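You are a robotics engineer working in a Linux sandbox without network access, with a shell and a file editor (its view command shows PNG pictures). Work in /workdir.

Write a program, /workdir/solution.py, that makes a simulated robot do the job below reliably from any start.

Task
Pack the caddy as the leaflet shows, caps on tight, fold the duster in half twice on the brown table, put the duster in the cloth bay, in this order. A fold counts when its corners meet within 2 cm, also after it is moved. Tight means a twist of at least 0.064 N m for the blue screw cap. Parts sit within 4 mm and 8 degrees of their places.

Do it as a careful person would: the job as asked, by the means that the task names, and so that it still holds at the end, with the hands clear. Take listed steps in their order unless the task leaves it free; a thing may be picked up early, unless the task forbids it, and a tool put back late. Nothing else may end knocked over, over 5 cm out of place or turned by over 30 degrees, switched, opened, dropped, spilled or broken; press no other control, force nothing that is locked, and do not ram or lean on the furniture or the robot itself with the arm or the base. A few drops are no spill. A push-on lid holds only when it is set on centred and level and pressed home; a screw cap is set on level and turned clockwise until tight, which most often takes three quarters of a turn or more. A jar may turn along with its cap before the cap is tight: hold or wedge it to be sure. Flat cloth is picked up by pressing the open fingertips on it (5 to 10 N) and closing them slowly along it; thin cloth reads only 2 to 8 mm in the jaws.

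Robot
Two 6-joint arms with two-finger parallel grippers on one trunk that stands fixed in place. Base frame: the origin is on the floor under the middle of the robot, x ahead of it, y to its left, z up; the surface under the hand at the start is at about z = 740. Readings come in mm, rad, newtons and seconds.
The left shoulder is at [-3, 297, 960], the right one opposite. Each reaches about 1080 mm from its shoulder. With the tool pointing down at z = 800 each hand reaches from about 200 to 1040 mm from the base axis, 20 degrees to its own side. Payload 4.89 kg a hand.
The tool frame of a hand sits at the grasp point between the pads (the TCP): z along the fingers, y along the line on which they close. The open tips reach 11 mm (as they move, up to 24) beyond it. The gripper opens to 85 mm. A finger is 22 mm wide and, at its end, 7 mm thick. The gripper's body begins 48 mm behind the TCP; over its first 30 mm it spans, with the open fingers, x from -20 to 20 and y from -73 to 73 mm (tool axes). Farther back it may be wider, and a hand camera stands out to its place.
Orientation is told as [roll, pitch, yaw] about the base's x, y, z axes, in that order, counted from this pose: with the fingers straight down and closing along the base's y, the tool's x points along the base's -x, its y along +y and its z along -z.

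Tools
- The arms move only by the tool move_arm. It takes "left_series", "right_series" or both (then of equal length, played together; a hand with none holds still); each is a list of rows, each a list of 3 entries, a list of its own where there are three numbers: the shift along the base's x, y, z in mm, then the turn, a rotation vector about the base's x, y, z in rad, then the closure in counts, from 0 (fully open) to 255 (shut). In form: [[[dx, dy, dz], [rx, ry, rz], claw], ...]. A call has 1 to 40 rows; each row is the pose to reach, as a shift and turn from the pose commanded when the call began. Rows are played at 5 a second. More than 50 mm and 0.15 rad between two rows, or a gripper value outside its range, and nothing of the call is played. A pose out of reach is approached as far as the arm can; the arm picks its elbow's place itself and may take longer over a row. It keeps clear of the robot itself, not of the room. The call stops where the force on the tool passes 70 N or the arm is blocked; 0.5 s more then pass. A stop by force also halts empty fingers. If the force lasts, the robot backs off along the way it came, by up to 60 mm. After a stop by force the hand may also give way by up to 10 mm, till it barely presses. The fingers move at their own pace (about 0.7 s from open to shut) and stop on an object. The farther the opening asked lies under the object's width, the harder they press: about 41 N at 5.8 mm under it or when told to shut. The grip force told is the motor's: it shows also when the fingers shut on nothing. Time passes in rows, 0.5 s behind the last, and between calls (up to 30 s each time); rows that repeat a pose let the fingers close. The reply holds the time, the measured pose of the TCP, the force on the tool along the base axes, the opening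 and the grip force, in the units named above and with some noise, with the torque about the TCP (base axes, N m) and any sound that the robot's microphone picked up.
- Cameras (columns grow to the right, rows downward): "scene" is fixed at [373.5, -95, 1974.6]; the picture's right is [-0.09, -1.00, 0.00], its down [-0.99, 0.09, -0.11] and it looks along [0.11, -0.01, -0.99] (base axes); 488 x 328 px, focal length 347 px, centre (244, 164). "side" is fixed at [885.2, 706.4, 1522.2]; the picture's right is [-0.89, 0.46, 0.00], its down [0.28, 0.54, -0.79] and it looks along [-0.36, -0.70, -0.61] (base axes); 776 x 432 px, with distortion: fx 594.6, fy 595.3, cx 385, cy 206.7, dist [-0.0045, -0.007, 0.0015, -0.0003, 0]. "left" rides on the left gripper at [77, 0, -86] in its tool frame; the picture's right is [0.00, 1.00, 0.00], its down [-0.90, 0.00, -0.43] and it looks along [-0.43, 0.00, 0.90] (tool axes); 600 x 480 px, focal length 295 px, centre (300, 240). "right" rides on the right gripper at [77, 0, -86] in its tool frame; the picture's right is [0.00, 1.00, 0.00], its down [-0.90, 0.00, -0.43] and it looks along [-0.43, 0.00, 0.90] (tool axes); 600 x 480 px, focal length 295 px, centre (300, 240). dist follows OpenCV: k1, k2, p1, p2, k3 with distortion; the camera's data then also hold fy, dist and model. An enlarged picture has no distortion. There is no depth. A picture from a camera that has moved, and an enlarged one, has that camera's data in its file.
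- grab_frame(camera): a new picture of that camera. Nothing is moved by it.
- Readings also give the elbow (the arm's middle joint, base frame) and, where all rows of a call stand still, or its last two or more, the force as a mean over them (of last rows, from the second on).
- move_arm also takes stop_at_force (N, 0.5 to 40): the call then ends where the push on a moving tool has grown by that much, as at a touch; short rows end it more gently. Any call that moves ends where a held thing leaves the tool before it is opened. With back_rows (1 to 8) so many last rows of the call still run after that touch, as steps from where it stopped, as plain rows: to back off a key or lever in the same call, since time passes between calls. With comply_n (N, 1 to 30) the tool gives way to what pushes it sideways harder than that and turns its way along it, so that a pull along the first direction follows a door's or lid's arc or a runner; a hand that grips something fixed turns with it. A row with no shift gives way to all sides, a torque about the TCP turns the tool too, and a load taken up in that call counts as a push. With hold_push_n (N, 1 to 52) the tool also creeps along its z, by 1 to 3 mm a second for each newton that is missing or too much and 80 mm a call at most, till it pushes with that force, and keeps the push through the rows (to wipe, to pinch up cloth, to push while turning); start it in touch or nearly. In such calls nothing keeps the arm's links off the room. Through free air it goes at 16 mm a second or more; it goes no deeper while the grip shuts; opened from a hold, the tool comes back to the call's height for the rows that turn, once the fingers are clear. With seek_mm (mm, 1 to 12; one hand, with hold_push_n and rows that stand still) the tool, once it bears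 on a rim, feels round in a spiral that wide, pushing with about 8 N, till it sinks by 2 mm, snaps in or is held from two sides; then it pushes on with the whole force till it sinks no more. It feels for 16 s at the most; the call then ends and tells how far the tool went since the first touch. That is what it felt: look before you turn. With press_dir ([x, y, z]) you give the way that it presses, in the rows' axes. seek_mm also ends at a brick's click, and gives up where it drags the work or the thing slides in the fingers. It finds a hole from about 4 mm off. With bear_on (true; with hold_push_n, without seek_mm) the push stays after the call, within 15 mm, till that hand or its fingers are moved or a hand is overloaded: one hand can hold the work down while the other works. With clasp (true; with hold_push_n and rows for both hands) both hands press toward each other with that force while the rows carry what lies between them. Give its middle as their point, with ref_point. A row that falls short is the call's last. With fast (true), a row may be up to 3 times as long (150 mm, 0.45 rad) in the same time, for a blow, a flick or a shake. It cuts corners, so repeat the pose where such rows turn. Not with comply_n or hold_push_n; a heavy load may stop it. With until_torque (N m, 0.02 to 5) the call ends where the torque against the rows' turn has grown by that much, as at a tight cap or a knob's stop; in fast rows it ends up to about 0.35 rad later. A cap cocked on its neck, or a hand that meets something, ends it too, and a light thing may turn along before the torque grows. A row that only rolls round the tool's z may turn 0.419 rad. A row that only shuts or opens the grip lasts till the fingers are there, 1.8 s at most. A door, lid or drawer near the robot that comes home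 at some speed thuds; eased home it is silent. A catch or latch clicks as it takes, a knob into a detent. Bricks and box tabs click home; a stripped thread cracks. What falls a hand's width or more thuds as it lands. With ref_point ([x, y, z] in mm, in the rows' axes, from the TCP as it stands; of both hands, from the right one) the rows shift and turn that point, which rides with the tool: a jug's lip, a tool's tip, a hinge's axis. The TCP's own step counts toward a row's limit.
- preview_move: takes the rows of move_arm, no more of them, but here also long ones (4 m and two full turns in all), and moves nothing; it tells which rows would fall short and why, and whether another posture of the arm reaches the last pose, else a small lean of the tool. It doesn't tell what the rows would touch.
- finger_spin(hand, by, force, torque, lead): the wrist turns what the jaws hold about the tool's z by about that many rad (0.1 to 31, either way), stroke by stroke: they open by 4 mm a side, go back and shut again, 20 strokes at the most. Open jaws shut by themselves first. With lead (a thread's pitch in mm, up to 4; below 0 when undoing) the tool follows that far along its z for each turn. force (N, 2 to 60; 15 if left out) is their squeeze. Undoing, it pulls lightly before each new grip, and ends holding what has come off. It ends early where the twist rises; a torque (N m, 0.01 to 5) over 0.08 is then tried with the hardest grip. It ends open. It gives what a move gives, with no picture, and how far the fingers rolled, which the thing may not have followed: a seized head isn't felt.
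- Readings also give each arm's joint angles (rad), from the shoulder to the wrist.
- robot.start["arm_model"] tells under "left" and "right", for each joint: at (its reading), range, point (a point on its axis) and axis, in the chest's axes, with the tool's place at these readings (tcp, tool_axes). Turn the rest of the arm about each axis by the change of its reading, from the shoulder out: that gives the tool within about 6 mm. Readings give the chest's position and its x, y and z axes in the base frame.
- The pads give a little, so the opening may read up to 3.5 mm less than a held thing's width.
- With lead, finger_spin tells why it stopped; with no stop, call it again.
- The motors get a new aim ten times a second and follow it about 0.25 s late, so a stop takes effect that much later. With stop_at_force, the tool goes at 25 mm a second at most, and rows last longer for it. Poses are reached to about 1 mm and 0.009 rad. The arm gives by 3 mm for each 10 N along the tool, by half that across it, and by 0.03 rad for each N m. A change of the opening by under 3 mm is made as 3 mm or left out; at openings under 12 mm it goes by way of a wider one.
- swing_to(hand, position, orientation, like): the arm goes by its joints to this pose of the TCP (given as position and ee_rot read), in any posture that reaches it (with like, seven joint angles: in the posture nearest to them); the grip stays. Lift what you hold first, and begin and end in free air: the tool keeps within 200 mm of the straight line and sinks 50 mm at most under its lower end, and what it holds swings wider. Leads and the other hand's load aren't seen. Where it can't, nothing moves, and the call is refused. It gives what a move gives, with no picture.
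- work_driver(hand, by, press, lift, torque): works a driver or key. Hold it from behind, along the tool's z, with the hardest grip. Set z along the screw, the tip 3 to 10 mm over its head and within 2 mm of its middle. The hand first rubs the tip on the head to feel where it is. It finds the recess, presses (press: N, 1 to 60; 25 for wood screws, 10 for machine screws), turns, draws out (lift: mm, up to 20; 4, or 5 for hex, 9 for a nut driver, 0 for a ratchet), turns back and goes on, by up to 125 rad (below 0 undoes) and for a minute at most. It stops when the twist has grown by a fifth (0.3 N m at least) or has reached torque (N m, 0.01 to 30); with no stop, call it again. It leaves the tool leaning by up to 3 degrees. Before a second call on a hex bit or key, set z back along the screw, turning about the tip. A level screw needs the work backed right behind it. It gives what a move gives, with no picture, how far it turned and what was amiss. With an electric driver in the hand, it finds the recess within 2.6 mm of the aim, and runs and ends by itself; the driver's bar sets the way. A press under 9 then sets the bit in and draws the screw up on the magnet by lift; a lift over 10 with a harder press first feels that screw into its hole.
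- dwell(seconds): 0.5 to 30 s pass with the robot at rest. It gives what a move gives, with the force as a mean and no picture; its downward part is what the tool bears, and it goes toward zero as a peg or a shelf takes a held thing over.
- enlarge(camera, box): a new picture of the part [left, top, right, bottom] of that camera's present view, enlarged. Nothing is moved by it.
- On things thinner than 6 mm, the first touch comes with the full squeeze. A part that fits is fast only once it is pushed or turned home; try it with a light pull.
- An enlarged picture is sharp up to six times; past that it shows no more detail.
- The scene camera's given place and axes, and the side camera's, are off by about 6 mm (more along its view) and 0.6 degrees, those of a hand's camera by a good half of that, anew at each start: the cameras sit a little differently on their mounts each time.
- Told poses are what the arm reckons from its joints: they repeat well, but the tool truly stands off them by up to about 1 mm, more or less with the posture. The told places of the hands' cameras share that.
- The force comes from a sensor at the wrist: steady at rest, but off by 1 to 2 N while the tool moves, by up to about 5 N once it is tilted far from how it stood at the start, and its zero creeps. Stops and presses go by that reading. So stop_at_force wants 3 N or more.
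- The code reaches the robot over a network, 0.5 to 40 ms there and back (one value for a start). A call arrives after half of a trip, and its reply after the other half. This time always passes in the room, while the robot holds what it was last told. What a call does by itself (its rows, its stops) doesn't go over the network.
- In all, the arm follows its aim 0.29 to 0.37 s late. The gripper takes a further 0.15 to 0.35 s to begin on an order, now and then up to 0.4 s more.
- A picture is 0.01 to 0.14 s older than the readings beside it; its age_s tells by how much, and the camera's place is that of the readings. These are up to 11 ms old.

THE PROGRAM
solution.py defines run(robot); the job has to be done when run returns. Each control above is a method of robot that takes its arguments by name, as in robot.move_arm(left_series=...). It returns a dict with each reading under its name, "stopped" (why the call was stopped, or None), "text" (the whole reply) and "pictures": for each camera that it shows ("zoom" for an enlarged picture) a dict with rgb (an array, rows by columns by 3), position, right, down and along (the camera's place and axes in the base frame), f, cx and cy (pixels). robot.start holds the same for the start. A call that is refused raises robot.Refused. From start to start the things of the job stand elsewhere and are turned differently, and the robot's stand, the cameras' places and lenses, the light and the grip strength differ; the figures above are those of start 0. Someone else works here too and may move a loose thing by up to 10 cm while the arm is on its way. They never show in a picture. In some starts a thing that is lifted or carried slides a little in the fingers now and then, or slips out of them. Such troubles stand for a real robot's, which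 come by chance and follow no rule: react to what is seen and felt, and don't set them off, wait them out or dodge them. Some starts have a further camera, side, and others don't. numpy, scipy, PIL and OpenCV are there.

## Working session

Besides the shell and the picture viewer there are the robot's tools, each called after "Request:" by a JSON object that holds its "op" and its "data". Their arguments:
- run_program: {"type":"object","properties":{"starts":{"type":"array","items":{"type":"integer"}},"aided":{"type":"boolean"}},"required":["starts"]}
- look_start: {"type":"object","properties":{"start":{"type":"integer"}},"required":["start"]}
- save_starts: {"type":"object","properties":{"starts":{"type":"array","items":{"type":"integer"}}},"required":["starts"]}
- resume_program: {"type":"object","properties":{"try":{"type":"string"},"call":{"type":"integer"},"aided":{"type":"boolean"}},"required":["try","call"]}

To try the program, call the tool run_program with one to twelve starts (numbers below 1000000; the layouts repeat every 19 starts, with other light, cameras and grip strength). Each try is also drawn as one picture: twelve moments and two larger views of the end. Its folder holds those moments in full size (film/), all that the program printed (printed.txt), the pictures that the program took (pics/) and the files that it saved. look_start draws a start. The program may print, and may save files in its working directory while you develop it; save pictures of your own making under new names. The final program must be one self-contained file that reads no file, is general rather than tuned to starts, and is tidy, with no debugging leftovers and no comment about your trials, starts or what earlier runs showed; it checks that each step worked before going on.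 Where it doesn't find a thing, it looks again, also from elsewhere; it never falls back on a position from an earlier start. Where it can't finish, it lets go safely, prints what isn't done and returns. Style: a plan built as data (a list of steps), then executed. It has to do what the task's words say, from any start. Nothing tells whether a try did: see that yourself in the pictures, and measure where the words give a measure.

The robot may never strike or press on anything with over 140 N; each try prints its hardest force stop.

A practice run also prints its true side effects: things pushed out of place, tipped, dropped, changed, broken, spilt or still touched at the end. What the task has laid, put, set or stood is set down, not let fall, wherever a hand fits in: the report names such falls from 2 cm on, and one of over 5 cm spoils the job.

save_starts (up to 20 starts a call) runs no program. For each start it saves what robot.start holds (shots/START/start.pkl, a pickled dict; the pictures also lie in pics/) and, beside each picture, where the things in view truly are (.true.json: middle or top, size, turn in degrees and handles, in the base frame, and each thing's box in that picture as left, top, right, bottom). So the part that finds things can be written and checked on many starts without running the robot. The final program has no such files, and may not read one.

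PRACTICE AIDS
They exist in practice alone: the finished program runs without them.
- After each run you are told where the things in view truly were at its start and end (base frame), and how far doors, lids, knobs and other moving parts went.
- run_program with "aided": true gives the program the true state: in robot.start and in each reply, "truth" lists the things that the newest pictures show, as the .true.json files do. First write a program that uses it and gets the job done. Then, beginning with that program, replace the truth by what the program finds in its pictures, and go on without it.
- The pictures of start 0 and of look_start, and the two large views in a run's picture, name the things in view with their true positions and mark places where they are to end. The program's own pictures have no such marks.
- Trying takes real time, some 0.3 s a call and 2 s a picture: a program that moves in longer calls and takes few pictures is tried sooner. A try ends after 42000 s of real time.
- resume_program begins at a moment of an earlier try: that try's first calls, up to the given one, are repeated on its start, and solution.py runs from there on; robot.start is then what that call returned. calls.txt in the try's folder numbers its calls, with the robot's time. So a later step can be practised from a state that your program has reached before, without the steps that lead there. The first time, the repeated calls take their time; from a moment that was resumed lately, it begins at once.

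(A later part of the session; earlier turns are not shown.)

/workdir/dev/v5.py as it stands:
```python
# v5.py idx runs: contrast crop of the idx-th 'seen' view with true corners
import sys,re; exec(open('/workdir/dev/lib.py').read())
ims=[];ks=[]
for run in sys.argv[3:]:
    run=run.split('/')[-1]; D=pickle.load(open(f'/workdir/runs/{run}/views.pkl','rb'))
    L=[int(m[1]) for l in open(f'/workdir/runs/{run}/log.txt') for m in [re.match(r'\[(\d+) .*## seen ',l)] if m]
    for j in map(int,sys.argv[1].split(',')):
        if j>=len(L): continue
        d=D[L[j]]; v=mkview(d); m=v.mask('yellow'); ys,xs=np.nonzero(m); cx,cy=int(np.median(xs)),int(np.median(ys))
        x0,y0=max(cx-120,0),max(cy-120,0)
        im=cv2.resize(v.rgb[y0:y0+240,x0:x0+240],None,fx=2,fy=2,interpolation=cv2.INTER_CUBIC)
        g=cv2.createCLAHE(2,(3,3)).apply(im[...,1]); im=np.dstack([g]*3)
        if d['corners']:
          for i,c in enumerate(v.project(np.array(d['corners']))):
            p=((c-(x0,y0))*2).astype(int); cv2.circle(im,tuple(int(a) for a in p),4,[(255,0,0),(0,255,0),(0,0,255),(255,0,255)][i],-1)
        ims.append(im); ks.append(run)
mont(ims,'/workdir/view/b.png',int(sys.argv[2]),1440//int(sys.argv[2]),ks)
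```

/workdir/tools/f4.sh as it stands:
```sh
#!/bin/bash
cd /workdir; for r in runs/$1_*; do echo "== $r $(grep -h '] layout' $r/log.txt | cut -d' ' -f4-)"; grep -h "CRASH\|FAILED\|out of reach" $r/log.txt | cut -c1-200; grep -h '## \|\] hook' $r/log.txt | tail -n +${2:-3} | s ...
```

Request:
{"op": "run_program", "data": {"starts": [0,1,2,5,7,10,11,15,16,17], "aided": true}}

```text
start 0: the program ran to its end; ended at 224 s after 72 calls; force stops 0; side effects: kit cloth is still touched; picture: runs/042_start0/film.png
truly, at the start (base frame, mm): dropper bottle middle [524.0, -175.0, 785.0], turned 159.0 degrees; red spray can middle [521.0, -246.0, 793.0], turned -53.0 degrees; dust blower middle [550.0, -386.0, 796.0], turned -77.0 degrees; polish jar middle [549.0, -483.0, 764.0], turned -93.0 degrees; swab tube middle [526.0, -563.0, 778.0], turned -131.0 degrees; soft dusting brush middle [442.0, -434.0, 759.0], turned -2.0 degrees; stiff flux brush middle [478.0, -435.0, 759.0], turned -2.0 degrees; blue screw cap middle [465.0, -153.0, 750.0], turned -114.0 degrees; red snap cap middle [433.0, -266.0, 755.0], turned -157.0 degrees; green push cap middle [587.0, -145.0, 748.0], turned 104.0 degrees; duster middle [630.0, 72.0, 741.0], its own corners [[440.0, 213.0, 742.0], [489.0, -107.0, 741.0], [809.0, -63.0, 741.0], [760.0, 256.0, 741.0]], 100% lying open; brown table top [744.0, -170.0, 740.0], turned -90.0 degrees; cloth bay top [709.0, -283.0, 746.0], turned -90.0 degrees; brush rest middle [461.0, -420.0, 749.0], turned -92.0 degrees; teal caddy middle [709.0, -360.0, 766.0], turned -90.0 degrees; label middle [652.0, 375.0, 815.0], turned -90.0 degrees
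truly, at the end (base frame, mm): dropper bottle middle [524.0, -175.0, 785.0], turned 159.0 degrees; red spray can middle [521.0, -246.0, 793.0], turned -53.0 degrees; dust blower middle [550.0, -386.0, 796.0], turned -77.0 degrees; polish jar middle [549.0, -483.0, 764.0], turned -93.0 degrees; swab tube middle [526.0, -563.0, 778.0], turned -131.0 degrees; soft dusting brush middle [442.0, -434.0, 759.0], turned -2.0 degrees; stiff flux brush middle [478.0, -435.0, 759.0], turned -2.0 degrees; blue screw cap middle [465.0, -153.0, 750.0], turned -114.0 degrees; red snap cap middle [433.0, -266.0, 755.0], turned -157.0 degrees; green push cap middle [587.0, -145.0, 748.0], turned 104.0 degrees; duster middle [464.0, -65.0, 759.0], its own corners [[428.0, -126.0, 829.0], [414.0, -110.0, 814.0], [415.0, -119.0, 821.0], [409.0, -127.0, 829.0]], 23% lying open; brown table top [744.0, -170.0, 740.0], turned -90.0 degrees; cloth bay top [709.0, -283.0, 746.0], turned -90.0 degrees; brush rest middle [461.0, -420.0, 749.0], turned -92.0 degrees; mailer right front ear middle [467.0, 589.0, 741.0], turned to -0.0 degrees (shut 90.0, open 0.0); wire reel middle [504.0, 395.0, 750.0], turned -90.0 degrees
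truly, parts that move: mailer right front ear turns from 90 (shut) to 0 (open) degrees: -0 at the start, -0 to -0 on the way, -0 at the end; mailer right inner wall turns from 90 (shut) to 0 (open) degrees: 0 at the start, 0 to 0 on the way, 0 at the end

start 1: the program ran to its end; ended at 228 s after 72 calls; force stops 0; side effects: kit cloth is still touched; picture: runs/042_start1/film.png
truly, at the start (base frame, mm): dropper bottle middle [515.0, -220.0, 785.0], turned 104.0 degrees; red spray can middle [499.0, -285.0, 793.0], turned -97.0 degrees; dust blower middle [504.0, -374.0, 796.0], turned -99.0 degrees; polish jar middle [503.0, -467.0, 764.0], turned -89.0 degrees; swab tube middle [515.0, -548.0, 778.0], turned -178.0 degrees; soft dusting brush middle [380.0, -454.0, 759.0], turned 5.0 degrees; stiff flux brush middle [416.0, -451.0, 759.0], turned 5.0 degrees; blue screw cap middle [461.0, -177.0, 750.0], turned -1.0 degrees; red snap cap middle [403.0, -265.0, 755.0], turned -92.0 degrees; green push cap middle [402.0, -334.0, 748.0], turned 150.0 degrees; duster middle [589.0, 70.0, 741.0], its own corners [[439.0, 253.0, 742.0], [410.0, -69.0, 741.0], [731.0, -105.0, 741.0], [760.0, 216.0, 741.0]], 100% lying open; brown table top [694.0, -170.0, 740.0], turned -90.0 degrees; cloth bay top [659.0, -283.0, 746.0], turned -90.0 degrees; brush rest middle [397.0, -438.0, 749.0], turned -85.0 degrees; teal caddy middle [659.0, -360.0, 766.0], turned -90.0 degrees; label middle [602.0, 375.0, 815.0], turned -90.0 degrees
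truly, at the end (base frame, mm): dropper bottle middle [515.0, -220.0, 785.0], turned 104.0 degrees; red spray can middle [499.0, -285.0, 793.0], turned -97.0 degrees; dust blower middle [504.0, -374.0, 796.0], turned -99.0 degrees; polish jar middle [503.0, -467.0, 764.0], turned -89.0 degrees; swab tube middle [515.0, -548.0, 778.0], turned -178.0 degrees; soft dusting brush middle [380.0, -454.0, 759.0], turned 5.0 degrees; stiff flux brush middle [416.0, -451.0, 759.0], turned 5.0 degrees; blue screw cap middle [461.0, -177.0, 750.0], turned -1.0 degrees; red snap cap middle [403.0, -265.0, 755.0], turned -92.0 degrees; green push cap middle [402.0, -334.0, 748.0], turned 150.0 degrees; duster middle [406.0, -50.0, 753.0], its own corners [[408.0, -14.0, 747.0], [341.0, -133.0, 741.0], [359.0, -118.0, 813.0], [382.0, -137.0, 823.0]], 25% lying open; brown table top [694.0, -170.0, 740.0], turned -90.0 degrees; cloth bay top [659.0, -283.0, 746.0], turned -90.0 degrees; brush rest middle [397.0, -438.0, 749.0], turned -85.0 degrees; mailer right front ear middle [417.0, 589.0, 741.0], turned to -0.0 degrees (shut 90.0, open 0.0); mailer right inner wall middle [506.0, 511.0, 741.0], turned to 0.0 degrees (shut 90.0, open 0.0)
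truly, parts that move: mailer right inner wall turns from 90 (shut) to 0 (open) degrees: 0 at the start, 0 to 0 on the way, 0 at the end; mailer right wall top turns from 90 (shut) to 0 (open) degrees: 0 at the start, 0 to 0 on the way, 0 at the end; mailer right outer wall turns from 90 (shut) to 0 (open) degrees: -0 at the start, -0 to -0 on the way, -0 at the end; mailer right front ear turns from 90 (shut) to 0 (open) degrees: -0 at the start, -0 to -0 on the way, -0 at the end

start 2: the program ran to its end; ended at 230 s after 74 calls; force stops 0; side effects: kit cloth is still touched; picture: runs/042_start2/film.png
truly, at the start (base frame, mm): dropper bottle middle [447.0, -169.0, 785.0], turned -148.0 degrees; red spray can middle [425.0, -260.0, 793.0], turned -79.0 degrees; dust blower middle [445.0, -377.0, 796.0], turned -66.0 degrees; polish jar middle [442.0, -506.0, 764.0], turned -73.0 degrees; swab tube middle [500.0, -574.0, 778.0], turned 102.0 degrees; soft dusting brush middle [337.0, -445.0, 759.0], turned 5.0 degrees; stiff flux brush middle [373.0, -442.0, 759.0], turned 5.0 degrees; blue screw cap middle [382.0, -158.0, 750.0], turned 176.0 degrees; red snap cap middle [341.0, -270.0, 755.0], turned -101.0 degrees; green push cap middle [371.0, -337.0, 748.0], turned -84.0 degrees; duster middle [538.0, 67.0, 741.0], its own corners [[350.0, 212.0, 742.0], [394.0, -109.0, 741.0], [715.0, -72.0, 741.0], [671.0, 249.0, 741.0]], 100% lying open; brown table top [644.0, -170.0, 740.0], turned -90.0 degrees; cloth bay top [609.0, -283.0, 746.0], turned -90.0 degrees; brush rest middle [355.0, -428.0, 749.0], turned -85.0 degrees; teal caddy middle [609.0, -360.0, 766.0], turned -90.0 degrees; cleaning kit leaflet middle [859.0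, -245.0, 873.0], turned -87.0 degrees
truly, at the end (base frame, mm): dropper bottle middle [447.0, -169.0, 785.0], turned -148.0 degrees; red spray can middle [425.0, -260.0, 793.0], turned -79.0 degrees; dust blower middle [445.0, -377.0, 796.0], turned -66.0 degrees; polish jar middle [442.0, -506.0, 764.0], turned -73.0 degrees; swab tube middle [500.0, -574.0, 778.0], turned 102.0 degrees; soft dusting brush middle [337.0, -445.0, 759.0], turned 5.0 degrees; stiff flux brush middle [373.0, -442.0, 759.0], turned 5.0 degrees; blue screw cap middle [382.0, -158.0, 750.0], turned 176.0 degrees; red snap cap middle [341.0, -270.0, 755.0], turned -101.0 degrees; green push cap middle [371.0, -337.0, 748.0], turned -84.0 degrees; duster middle [356.0, -50.0, 761.0], its own corners [[312.0, -110.0, 828.0], [315.0, -105.0, 818.0], [318.0, -113.0, 830.0], [317.0, -116.0, 835.0]], 23% lying open; brown table top [644.0, -170.0, 740.0], turned -90.0 degrees; cloth bay top [609.0, -283.0, 746.0], turned -90.0 degrees; label middle [552.0, 375.0, 815.0], turned -90.0 degrees; mailer right inner wall middle [456.0, 511.0, 741.0], turned to 0.0 degrees (shut 90.0, open 0.0); brush rest middle [355.0, -428.0, 749.0], turned -85.0 degrees
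truly, parts that move: mailer right inner wall turns from 90 (shut) to 0 (open) degrees: 0 at the start, 0 to 0 on the way, 0 at the end; mailer right wall top turns from 90 (shut) to 0 (open) degrees: 0 at the start, 0 to 0 on the way, 0 at the end

start 5: the program ran to its end; ended at 225 s after 73 calls; force stops 0; side effects: kit cloth is still touched; picture: runs/042_start5/film.png
truly, at the start (base frame, mm): dropper bottle middle [490.0, -253.0, 785.0], turned -91.0 degrees; red spray can middle [410.0, -316.0, 793.0], turned -112.0 degrees; dust blower middle [463.0, -393.0, 796.0], turned -94.0 degrees; polish jar middle [505.0, -501.0, 764.0], turned -76.0 degrees; swab tube middle [474.0, -586.0, 778.0], turned 179.0 degrees; soft dusting brush middle [390.0, -510.0, 759.0], turned -2.0 degrees; stiff flux brush middle [426.0, -512.0, 759.0], turned -2.0 degrees; blue screw cap middle [426.0, -248.0, 750.0], turned 37.0 degrees; red snap cap middle [378.0, -186.0, 755.0], turned -165.0 degrees; green push cap middle [385.0, -390.0, 748.0], turned -117.0 degrees; duster middle [568.0, 45.0, 741.0], its own corners [[392.0, 204.0, 742.0], [411.0, -119.0, 741.0], [733.0, -107.0, 741.0], [715.0, 215.0, 741.0]], 100% lying open; brown table top [694.0, -220.0, 740.0], turned -90.0 degrees; cloth bay top [659.0, -333.0, 746.0], turned -90.0 degrees; brush rest middle [410.0, -496.0, 749.0], turned -92.0 degrees; teal caddy middle [659.0, -410.0, 766.0], turned -90.0 degrees
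truly, at the end (base frame, mm): dropper bottle middle [490.0, -253.0, 785.0], turned -91.0 degrees; red spray can middle [410.0, -316.0, 793.0], turned -112.0 degrees; dust blower middle [463.0, -393.0, 796.0], turned -94.0 degrees; polish jar middle [505.0, -501.0, 764.0], turned -76.0 degrees; swab tube middle [474.0, -586.0, 778.0], turned 179.0 degrees; soft dusting brush middle [390.0, -510.0, 759.0], turned -2.0 degrees; stiff flux brush middle [426.0, -512.0, 759.0], turned -2.0 degrees; blue screw cap middle [426.0, -248.0, 750.0], turned 37.0 degrees; red snap cap middle [377.0, -187.0, 756.0], turned -163.0 degrees; green push cap middle [385.0, -390.0, 748.0], turned -117.0 degrees; duster middle [412.0, -101.0, 756.0], its own corners [[382.0, -178.0, 825.0], [342.0, -171.0, 741.0], [365.0, -170.0, 818.0], [375.0, -184.0, 827.0]], 26% lying open; brown table top [694.0, -220.0, 740.0], turned -90.0 degrees; cloth bay top [659.0, -333.0, 746.0], turned -90.0 degrees; mailer right front ear middle [417.0, 539.0, 741.0], turned to -0.0 degrees (shut 90.0, open 0.0); brush rest middle [410.0, -496.0, 749.0], turned -92.0 degrees; mailer right outer wall middle [506.0, 530.0, 741.0], turned to -0.0 degrees (shut 90.0, open 0.0)
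truly, parts that move: mailer right front ear turns from 90 (shut) to 0 (open) degrees: -0 at the start, -0 to -0 on the way, -0 at the end; mailer right outer wall turns from 90 (shut) to 0 (open) degrees: -0 at the start, -0 to -0 on the way, -0 at the end; mailer right wall top turns from 90 (shut) to 0 (open) degrees: 0 at the start, 0 to 0 on the way, 0 at the end; mailer right inner wall turns from 90 (shut) to 0 (open) degrees: 0 at the start, 0 to 0 on the way, 0 at the end

start 7: the program ran to its end; ended at 228 s after 73 calls; force stops 0; side effects: kit cloth is still touched; picture: runs/042_start7/film.png
truly, at the start (base frame, mm): dropper bottle middle [461.0, -157.0, 785.0], turned -103.0 degrees; red spray can middle [311.0, -93.0, 793.0], turned 116.0 degrees; dust blower middle [427.0, -336.0, 796.0], turned -159.0 degrees; polish jar middle [452.0, -419.0, 764.0], turned -75.0 degrees; swab tube middle [486.0, -579.0, 778.0], turned 178.0 degrees; soft dusting brush middle [340.0, -473.0, 759.0], turned -8.0 degrees; stiff flux brush middle [376.0, -478.0, 759.0], turned -8.0 degrees; blue screw cap middle [468.0, -216.0, 750.0], turned -124.0 degrees; red snap cap middle [345.0, -271.0, 755.0], turned 174.0 degrees; green push cap middle [337.0, -332.0, 748.0], turned 151.0 degrees; duster middle [533.0, 80.0, 741.0], its own corners [[368.0, 249.0, 742.0], [367.0, -74.0, 741.0], [690.0, -82.0, 741.0], [691.0, 241.0, 741.0]], 100% lying open; brown table top [644.0, -170.0, 740.0], turned -90.0 degrees; cloth bay top [609.0, -283.0, 746.0], turned -90.0 degrees; brush rest middle [361.0, -461.0, 749.0], turned -98.0 degrees; teal caddy middle [609.0, -360.0, 766.0], turned -90.0 degrees; cleaning kit leaflet middle [830.0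, -310.0, 873.0], turned -89.0 degrees
truly, at the end (base frame, mm): dropper bottle middle [461.0, -157.0, 785.0], turned -103.0 degrees; red spray can middle [383.0, -18.0, 766.0], turned 34.0 degrees; dust blower middle [427.0, -336.0, 796.0], turned -159.0 degrees; polish jar middle [452.0, -419.0, 764.0], turned -75.0 degrees; swab tube middle [486.0, -579.0, 778.0], turned 178.0 degrees; soft dusting brush middle [340.0, -473.0, 759.0], turned -8.0 degrees; stiff flux brush middle [376.0, -478.0, 759.0], turned -8.0 degrees; blue screw cap middle [468.0, -216.0, 750.0], turned -124.0 degrees; red snap cap middle [345.0, -271.0, 755.0], turned 174.0 degrees; green push cap middle [337.0, -332.0, 748.0], turned 151.0 degrees; duster middle [352.0, -37.0, 757.0], its own corners [[305.0, -74.0, 783.0], [320.0, -111.0, 811.0], [326.0, -103.0, 818.0], [312.0, -93.0, 797.0]], 23% lying open; brown table top [644.0, -170.0, 740.0], turned -90.0 degrees; cloth bay top [609.0, -283.0, 746.0], turned -90.0 degrees; label middle [552.0, 375.0, 815.0], turned -90.0 degrees; mailer right inner wall middle [456.0, 511.0, 741.0], turned to 0.0 degrees (shut 90.0, open 0.0); mailer right wall top middle [456.0, 545.0, 741.0], turned to 0.0 degrees (shut 90.0, open 0.0)
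truly, parts that move: mailer right inner wall turns from 90 (shut) to 0 (open) degrees: 0 at the start, 0 to 0 on the way, 0 at the end; mailer right wall top turns from 90 (shut) to 0 (open) degrees: 0 at the start, 0 to 0 on the way, 0 at the end

start 10: the program ran to its end; ended at 223 s after 71 calls; force stops 0; side effects: none; picture: runs/042_start10/film.png
truly, at the start (base frame, mm): dropper bottle middle [426.0, -310.0, 785.0], turned -79.0 degrees; red spray can middle [434.0, -378.0, 793.0], turned -79.0 degrees; dust blower middle [431.0, -478.0, 796.0], turned -79.0 degrees; polish jar middle [352.0, -247.0, 764.0], turned 94.0 degrees; swab tube middle [491.0, -689.0, 778.0], turned -55.0 degrees; soft dusting brush middle [352.0, -608.0, 759.0], turned -13.0 degrees; stiff flux brush middle [387.0, -616.0, 759.0], turned -13.0 degrees; blue screw cap middle [494.0, -236.0, 750.0], turned 42.0 degrees; red snap cap middle [349.0, -320.0, 755.0], turned -10.0 degrees; green push cap middle [335.0, -394.0, 748.0], turned -100.0 degrees; duster middle [554.0, -30.0, 741.0], its own corners [[378.0, 128.0, 742.0], [397.0, -195.0, 741.0], [720.0, -182.0, 741.0], [701.0, 141.0, 741.0]], 100% lying open; brown table top [644.0, -270.0, 740.0], turned -90.0 degrees; cloth bay top [609.0, -383.0, 746.0], turned -90.0 degrees; brush rest middle [373.0, -597.0, 749.0], turned -103.0 degrees; teal caddy middle [609.0, -460.0, 766.0], turned -90.0 degrees; label middle [552.0, 275.0, 815.0], turned -90.0 degrees
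truly, at the end (base frame, mm): dropper bottle middle [426.0, -310.0, 785.0], turned -79.0 degrees; red spray can middle [434.0, -378.0, 793.0], turned -79.0 degrees; dust blower middle [431.0, -478.0, 796.0], turned -79.0 degrees; polish jar middle [352.0, -247.0, 764.0], turned 94.0 degrees; swab tube middle [491.0, -689.0, 778.0], turned -55.0 degrees; soft dusting brush middle [352.0, -608.0, 759.0], turned -13.0 degrees; stiff flux brush middle [387.0, -616.0, 759.0], turned -13.0 degrees; blue screw cap middle [494.0, -236.0, 750.0], turned 42.0 degrees; red snap cap middle [349.0, -320.0, 755.0], turned -10.0 degrees; green push cap middle [335.0, -394.0, 748.0], turned -100.0 degrees; duster middle [365.0, -121.0, 746.0], its own corners [[307.0, -112.0, 747.0], [278.0, -172.0, 739.0], [277.0, -180.0, 741.0], [286.0, -211.0, 739.0]], 28% lying open; brown table top [644.0, -270.0, 740.0], turned -90.0 degrees; cloth bay top [609.0, -383.0, 746.0], turned -90.0 degrees; mailer right outer wall middle [456.0, 480.0, 741.0], turned to -0.0 degrees (shut 90.0, open 0.0); mailer right front ear middle [367.0, 489.0, 741.0], turned to -0.0 degrees (shut 90.0, open 0.0); mailer right wall top middle [456.0, 445.0, 741.0], turned to 0.0 degrees (shut 90.0, open 0.0)
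truly, parts that move: mailer right outer wall turns from 90 (shut) to 0 (open) degrees: -0 at the start, -0 to -0 on the way, -0 at the end; mailer right front ear turns from 90 (shut) to 0 (open) degrees: -0 at the start, -0 to -0 on the way, -0 at the end; mailer right wall top turns from 90 (shut) to 0 (open) degrees: 0 at the start, 0 to 0 on the way, 0 at the end; mailer right inner wall turns from 90 (shut) to 0 (open) degrees: 0 at the start, 0 to 0 on the way, 0 at the end

start 11: the program ran to its end; ended at 235 s after 72 calls; force stops 0; side effects: kit cloth is still touched; picture: runs/042_start11/film.png
truly, at the start (base frame, mm): dropper bottle middle [607.0, -140.0, 786.0], turned -97.0 degrees; red spray can middle [601.0, -273.0, 793.0], turned -72.0 degrees; dust blower middle [600.0, -360.0, 796.0], turned -121.0 degrees; polish jar middle [591.0, -500.0, 764.0], turned -82.0 degrees; swab tube middle [503.0, -554.0, 778.0], turned 36.0 degrees; soft dusting brush middle [483.0, -430.0, 759.0], turned 7.0 degrees; stiff flux brush middle [518.0, -426.0, 759.0], turned 7.0 degrees; blue screw cap middle [482.0, -205.0, 750.0], turned -178.0 degrees; red snap cap middle [519.0, -278.0, 755.0], turned -76.0 degrees; green push cap middle [706.0, -575.0, 748.0], turned 83.0 degrees; duster middle [686.0, 29.0, 741.0], its own corners [[517.0, 193.0, 741.0], [527.0, -129.0, 741.0], [847.0, -128.0, 741.0], [838.0, 195.0, 741.0]], 100% lying open; brown table top [794.0, -170.0, 740.0], turned -90.0 degrees; cloth bay top [759.0, -283.0, 746.0], turned -90.0 degrees; brush rest middle [499.0, -413.0, 749.0], turned -83.0 degrees; label middle [702.0, 375.0, 815.0], turned -90.0 degrees; wire reel middle [554.0, 395.0, 750.0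], turned -90.0 degrees
truly, at the end (base frame, mm): dropper bottle middle [577.0, -151.0, 785.0], turned -55.0 degrees; red spray can middle [601.0, -273.0, 793.0], turned -72.0 degrees; dust blower middle [600.0, -360.0, 796.0], turned -121.0 degrees; polish jar middle [591.0, -500.0, 764.0], turned -82.0 degrees; swab tube middle [503.0, -554.0, 778.0], turned 36.0 degrees; soft dusting brush middle [483.0, -430.0, 759.0], turned 7.0 degrees; stiff flux brush middle [518.0, -426.0, 759.0], turned 7.0 degrees; blue screw cap middle [482.0, -205.0, 750.0], turned -178.0 degrees; red snap cap middle [519.0, -278.0, 755.0], turned -76.0 degrees; green push cap middle [706.0, -575.0, 748.0], turned 83.0 degrees; duster middle [519.0, -64.0, 760.0], its own corners [[477.0, -125.0, 830.0], [470.0, -114.0, 816.0], [465.0, -119.0, 822.0], [469.0, -129.0, 829.0]], 23% lying open; brown table top [794.0, -170.0, 740.0], turned -90.0 degrees; cloth bay top [759.0, -283.0, 746.0], turned -90.0 degrees; brush rest middle [499.0, -413.0, 749.0], turned -83.0 degrees; mailer right front ear middle [517.0, 589.0, 741.0], turned to -0.0 degrees (shut 90.0, open 0.0); wire reel middle [554.0, 395.0, 750.0], turned -90.0 degrees
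truly, parts that move: mailer right inner wall turns from 90 (shut) to 0 (open) degrees: 0 at the start, 0 to 0 on the way, 0 at the end; mailer front wall turns from 90 (shut) to 0 (open) degrees: 0 at the start, 0 to 0 on the way, 0 at the end; mailer right wall top turns from 90 (shut) to 0 (open) degrees: 0 at the start, 0 to 0 on the way, 0 at the end; mailer right front ear turns from 90 (shut) to 0 (open) degrees: -0 at the start, -0 to -0 on the way, -0 at the end

start 15: the program ran to its end; ended at 231 s after 71 calls; force stops 0; side effects: kit cloth is still touched; picture: runs/042_start15/film.png
truly, at the start (base frame, mm): dropper bottle middle [549.0, -211.0, 785.0], turned 15.0 degrees; red spray can middle [580.0, -301.0, 793.0], turned -64.0 degrees; dust blower middle [594.0, -403.0, 796.0], turned -101.0 degrees; polish jar middle [604.0, -514.0, 764.0], turned -72.0 degrees; swab tube middle [602.0, -610.0, 778.0], turned 83.0 degrees; soft dusting brush middle [490.0, -557.0, 759.0], turned -9.0 degrees; stiff flux brush middle [526.0, -563.0, 759.0], turned -9.0 degrees; blue screw cap middle [714.0, -183.0, 750.0], turned 180.0 degrees; red snap cap middle [490.0, -292.0, 755.0], turned -47.0 degrees; green push cap middle [469.0, -430.0, 748.0], turned -63.0 degrees; duster middle [656.0, 27.0, 741.0], its own corners [[495.0, 200.0, 742.0], [486.0, -123.0, 741.0], [809.0, -138.0, 741.0], [818.0, 185.0, 741.0]], 100% lying open; brown table top [794.0, -220.0, 740.0], turned -90.0 degrees; cloth bay top [759.0, -333.0, 746.0], turned -90.0 degrees; brush rest middle [511.0, -546.0, 749.0], turned -99.0 degrees; label middle [702.0, 325.0, 815.0], turned -90.0 degrees; wire reel middle [554.0, 345.0, 750.0], turned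 -90.0 degrees
truly, at the end (base frame, mm): dropper bottle middle [549.0, -211.0, 785.0], turned 15.0 degrees; red spray can middle [580.0, -301.0, 793.0], turned -64.0 degrees; dust blower middle [594.0, -403.0, 796.0], turned -101.0 degrees; polish jar middle [604.0, -514.0, 764.0], turned -72.0 degrees; swab tube middle [602.0, -610.0, 778.0], turned 83.0 degrees; soft dusting brush middle [490.0, -557.0, 759.0], turned -9.0 degrees; stiff flux brush middle [526.0, -563.0, 759.0], turned -9.0 degrees; blue screw cap middle [714.0, -183.0, 750.0], turned 180.0 degrees; red snap cap middle [490.0, -292.0, 755.0], turned -47.0 degrees; green push cap middle [469.0, -430.0, 748.0], turned -63.0 degrees; duster middle [513.0, -110.0, 760.0], its own corners [[464.0, -173.0, 831.0], [472.0, -167.0, 820.0], [473.0, -171.0, 824.0], [471.0, -172.0, 827.0]], 23% lying open; brown table top [794.0, -220.0, 740.0], turned -90.0 degrees; cloth bay top [759.0, -333.0, 746.0], turned -90.0 degrees; mailer right front ear middle [517.0, 539.0, 741.0], turned to -0.0 degrees (shut 90.0, open 0.0); mailer front wall middle [516.0, 660.0, 741.0], turned to 0.0 degrees (shut 90.0, open 0.0); mailer right outer wall middle [606.0, 530.0, 741.0], turned to -0.0 degrees (shut 90.0, open 0.0)
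truly, parts that move: mailer right front ear turns from 90 (shut) to 0 (open) degrees: -0 at the start, -0 to -0 on the way, -0 at the end; mailer right outer wall turns from 90 (shut) to 0 (open) degrees: -0 at the start, -0 to -0 on the way, -0 at the end; mailer right wall top turns from 90 (shut) to 0 (open) degrees: 0 at the start, 0 to 0 on the way, 0 at the end; mailer front wall turns from 90 (shut) to 0 (open) degrees: 0 at the start, 0 to 0 on the way, 0 at the end; mailer right inner wall turns from 90 (shut) to 0 (open) degrees: 0 at the start, 0 to 0 on the way, 0 at the end

start 16: the program ran to its end; ended at 223 s after 74 calls; force stops 0; side effects: none; picture: runs/042_start16/film.png
truly, at the start (base frame, mm): dropper bottle middle [422.0, -198.0, 785.0], turned 20.0 degrees; red spray can middle [451.0, -320.0, 793.0], turned 176.0 degrees; dust blower middle [451.0, -407.0, 796.0], turned -81.0 degrees; polish jar middle [457.0, -488.0, 764.0], turned -88.0 degrees; swab tube middle [441.0, -551.0, 778.0], turned -160.0 degrees; soft dusting brush middle [342.0, -503.0, 759.0], turned -3.0 degrees; stiff flux brush middle [378.0, -505.0, 759.0], turned -3.0 degrees; blue screw cap middle [355.0, -201.0, 750.0], turned -77.0 degrees; red snap cap middle [360.0, -322.0, 755.0], turned 147.0 degrees; green push cap middle [345.0, -389.0, 748.0], turned -6.0 degrees; duster middle [528.0, 26.0, 741.0], its own corners [[337.0, 167.0, 742.0], [388.0, -153.0, 741.0], [708.0, -109.0, 741.0], [658.0, 210.0, 741.0]], 100% lying open; brown table top [644.0, -220.0, 740.0], turned -90.0 degrees; cloth bay top [609.0, -333.0, 746.0], turned -90.0 degrees; brush rest middle [361.0, -489.0, 749.0], turned -93.0 degrees; teal caddy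 middle [609.0, -410.0, 766.0], turned -90.0 degrees
truly, at the end (base frame, mm): dropper bottle middle [422.0, -198.0, 785.0], turned 20.0 degrees; red spray can middle [451.0, -320.0, 793.0], turned 176.0 degrees; dust blower middle [451.0, -407.0, 796.0], turned -81.0 degrees; polish jar middle [457.0, -488.0, 764.0], turned -88.0 degrees; swab tube middle [441.0, -551.0, 778.0], turned -160.0 degrees; soft dusting brush middle [342.0, -503.0, 759.0], turned -3.0 degrees; stiff flux brush middle [378.0, -505.0, 759.0], turned -3.0 degrees; blue screw cap middle [355.0, -201.0, 750.0], turned -77.0 degrees; red snap cap middle [360.0, -322.0, 755.0], turned 147.0 degrees; green push cap middle [345.0, -389.0, 748.0], turned -6.0 degrees; duster middle [363.0, -51.0, 745.0], its own corners [[292.0, -132.0, 745.0], [289.0, -123.0, 741.0], [286.0, -129.0, 743.0], [292.0, -138.0, 743.0]], 27% lying open; brown table top [644.0, -220.0, 740.0], turned -90.0 degrees; cloth bay top [609.0, -333.0, 746.0], turned -90.0 degrees; mailer right outer wall middle [456.0, 530.0, 741.0], turned to -0.0 degrees (shut 90.0, open 0.0); mailer right wall top middle [456.0, 495.0, 741.0], turned to 0.0 degrees (shut 90.0, open 0.0); mailer right front ear middle [367.0, 539.0, 741.0], turned to -0.0 degrees (shut 90.0, open 0.0)
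truly, parts that move: mailer right outer wall turns from 90 (shut) to 0 (open) degrees: -0 at the start, -0 to -0 on the way, -0 at the end; mailer right wall top turns from 90 (shut) to 0 (open) degrees: 0 at the start, 0 to 0 on the way, 0 at the end; mailer right inner wall turns from 90 (shut) to 0 (open) degrees: 0 at the start, 0 to 0 on the way, 0 at the end; mailer right front ear turns from 90 (shut) to 0 (open) degrees: -0 at the start, -0 to -0 on the way, -0 at the end

start 17: the program ran to its end; ended at 237 s after 73 calls; force stops 0; side effects: kit cloth is still touched; picture: runs/042_start17/film.png
truly, at the start (base frame, mm): dropper bottle middle [563.0, -271.0, 785.0], turned -45.0 degrees; red spray can middle [550.0, -368.0, 793.0], turned -81.0 degrees; dust blower middle [554.0, -477.0, 796.0], turned -87.0 degrees; polish jar middle [556.0, -574.0, 764.0], turned -4.0 degrees; swab tube middle [525.0, -687.0, 778.0], turned 27.0 degrees; soft dusting brush middle [455.0, -563.0, 759.0], turned 4.0 degrees; stiff flux brush middle [490.0, -561.0, 759.0], turned 4.0 degrees; blue screw cap middle [461.0, -249.0, 750.0], turned -167.0 degrees; red snap cap middle [451.0, -333.0, 755.0], turned -28.0 degrees; green push cap middle [480.0, -407.0, 748.0], turned -111.0 degrees; duster middle [611.0, -9.0, 741.0], its own corners [[438.0, 153.0, 742.0], [450.0, -170.0, 741.0], [773.0, -164.0, 741.0], [761.0, 158.0, 741.0]], 100% lying open; brown table top [744.0, -270.0, 740.0], turned -90.0 degrees; cloth bay top [709.0, -383.0, 746.0], turned -90.0 degrees; brush rest middle [472.0, -547.0, 749.0], turned -86.0 degrees
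truly, at the end (base frame, mm): dropper bottle middle [563.0, -271.0, 785.0], turned -45.0 degrees; red spray can middle [550.0, -368.0, 793.0], turned -81.0 degrees; dust blower middle [554.0, -477.0, 796.0], turned -87.0 degrees; polish jar middle [556.0, -574.0, 764.0], turned -4.0 degrees; swab tube middle [525.0, -687.0, 778.0], turned 27.0 degrees; soft dusting brush middle [455.0, -563.0, 759.0], turned 4.0 degrees; stiff flux brush middle [490.0, -561.0, 759.0], turned 4.0 degrees; blue screw cap middle [461.0, -249.0, 750.0], turned -167.0 degrees; red snap cap middle [451.0, -333.0, 755.0], turned -28.0 degrees; green push cap middle [480.0, -407.0, 748.0], turned -111.0 degrees; duster middle [476.0, -162.0, 758.0], its own corners [[418.0, -147.0, 760.0], [425.0, -214.0, 821.0], [418.0, -216.0, 826.0], [424.0, -142.0, 765.0]], 21% lying open; brown table top [744.0, -270.0, 740.0], turned -90.0 degrees; cloth bay top [709.0, -383.0, 746.0], turned -90.0 degrees; mailer right front ear middle [467.0, 489.0, 741.0], turned to -0.0 degrees (shut 90.0, open 0.0); mailer front wall middle [466.0, 610.0, 741.0], turned to 0.0 degrees (shut 90.0, open 0.0); brush rest middle [472.0, -547.0, 749.0], turned -86.0 degrees
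truly, parts that move: mailer right front ear turns from 90 (shut) to 0 (open) degrees: -0 at the start, -0 to -0 on the way, -0 at the end; mailer front wall turns from 90 (shut) to 0 (open) degrees: 0 at the start, 0 to 0 on the way, 0 at the end; mailer right outer wall turns from 90 (shut) to 0 (open) degrees: -0 at the start, -0 to -0 on the way, -0 at the end; mailer right inner wall turns from 90 (shut) to 0 (open) degrees: 0 at the start, 0 to 0 on the way, 0 at the end
```

```bash
cd /workdir; tools/f4.sh 042 | cut -c1-125 | sed 's/ top [0-9]* open [0-9.]*//' | awk '!/^hook/'; python dev/v5.py 4 4 runs/042_start{0,1,2,5,7,10,11,15,16,17}
```

```text
== runs/042_start0 0 {}
seen 3d 328 c1 [-329,283,-2] rel [[1,-7,12],[-6,311,9],[0,321,2]] w 84.80
seen 3d 316 c1 [-331,285,-3] rel [[0,-7,12],[4,305,30],[11,308,31]] w 84.80
seen 3d 18 c1 [-326,292,-2] rel [[-1,-8,0],[-7,-16,-2],[3,-15,4]] w 84.80
lifted 3d 26 c1 [-292,252,74] rel [[1,-9,7],[-5,-17,15],[14,-16,15]] w 2.40
== runs/042_start1 1 {}
seen 3d 330 c1 [-329,281,0] rel [[2,-10,10],[-6,308,9],[1,320,0]] w 84.70
seen 3d 325 c1 [-332,285,-1] rel [[-3,-7,9],[9,303,29],[15,317,20]] w 84.70
seen 3d 152 c1 [-329,291,0] rel [[-2,-8,3],[17,-30,2],[102,96,10]] w 84.70
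lifted 3d 147 c1 [-316,228,2] rel [[18,15,72],[41,-4,82],[67,119,6]] w 1.90
== runs/042_start10 10 {}
seen 3d 331 c1 [-331,283,-1] rel [[2,-9,10],[-6,309,8],[3,322,2]] w 85.10
seen 3d 312 c1 [-334,287,-4] rel [[-1,-7,11],[2,301,30],[13,304,33]] w 85.10
seen 3d 102 c1 [-330,290,-1] rel [[-1,-8,2],[8,-39,0],[29,60,8]] w 85.10
lifted 3d 102 c1 [-330,290,-1] rel [[-1,-8,2],[8,-39,0],[29,60,8]] w 0.00
== runs/042_start11 11 {}
seen 3d 326 c1 [-326,279,1] rel [[-5,-4,11],[-2,314,10],[-1,322,0]] w 84.80
seen 3d 320 c1 [-327,280,1] rel [[-5,-5,9],[5,311,23],[6,314,24]] w 84.80
seen 3d 16 c1 [-324,284,1] rel [[-8,-3,1],[-5,-15,1],[1,-13,3]] w 84.80
lifted 3d 20 c1 [-290,245,76] rel [[-5,-5,6],[-1,-15,13],[7,-11,14]] w 2.90
== runs/042_start15 15 {}
seen 3d 325 c1 [-327,274,2] rel [[1,-2,11],[-3,315,11],[-6,323,-2]] w 84.80
seen 3d 317 c1 [-329,277,1] rel [[1,-2,12],[3,309,26],[3,315,29]] w 84.80
seen 3d 9 c1 [-323,280,1] rel [[0,-4,2],[-1,-5,3],[-8,-4,2]] w 84.80
lifted 3d 15 c1 [-287,243,81] rel [[1,-4,4],[-1,-5,7],[-8,-6,11]] w 3.60
== runs/042_start16 16 {}
seen 3d 325 c1 [-327,278,1] rel [[-2,-5,9],[-9,313,11],[-7,320,-1]] w 85.10
seen 3d 312 c1 [-329,280,0] rel [[-3,-5,8],[-1,305,31],[4,306,31]] w 85.10
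seen 3d 14 c1 [-321,285,1] rel [[-3,-5,2],[3,-14,2],[3,-9,4]] w 84.40
lifted 3d 15 c1 [-321,286,1] rel [[-3,-6,2],[3,-15,2],[3,-9,4]] w 0.00
== runs/042_start17 17 {}
seen 3d 326 c1 [-326,280,1] rel [[-4,-3,11],[-4,316,9],[-1,323,1]] w 84.80
seen 3d 321 c1 [-329,283,0] rel [[-6,-2,8],[11,311,27],[14,318,24]] w 84.80
seen 3d 84 c1 [-327,286,1] rel [[-8,-1,2],[36,62,14],[44,65,5]] w 85.30
lifted 3d 96 c1 [-285,247,81] rel [[-7,-2,5],[-1,72,-56],[-7,67,-61]] w 1.70
== runs/042_start2 2 {}
seen 3d 328 c1 [-328,278,-1] rel [[0,-7,10],[-10,312,7],[-5,321,-1]] w 85.00
seen 3d 308 c1 [-333,285,-5] rel [[-2,-7,8],[2,299,35],[8,300,34]] w 85.00
seen 3d 14 c1 [-327,289,-4] rel [[-1,-8,4],[-3,-9,5],[-6,4,9]] w 85.00
lifted 3d 20 c1 [-292,256,78] rel [[3,-8,12],[2,-11,17],[-3,-5,10]] w 3.10
== runs/042_start5 5 {}
seen 3d 332 c1 [-325,279,0] rel [[0,-9,9],[-15,309,5],[-5,323,-2]] w 84.80
seen 3d 316 c1 [-327,282,-1] rel [[-3,-8,8],[-6,304,25],[5,307,30]] w 84.80
seen 3d 24 c1 [-325,287,-1] rel [[-3,-8,2],[4,-24,1],[8,-20,3]] w 84.80
lifted 3d 93 c1 [-316,240,0] rel [[23,1,77],[33,-13,86],[40,-7,84]] w 2.00
== runs/042_start7 7 {}
seen 3d 317 c1 [-321,285,14] rel [[3,4,28],[-21,303,-11],[-9,317,-15]] w 85.20
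seen 3d 301 c1 [-321,285,14] rel [[3,4,28],[-16,296,13],[-1,301,16]] w 85.20
seen 3d 43 c1 [-320,287,1] rel [[-1,-8,17],[-7,-14,29],[8,-8,41]] w 85.20
lifted 3d 50 c1 [-287,250,72] rel [[6,8,7],[-8,18,-14],[-15,37,-28]] w 2.40
```

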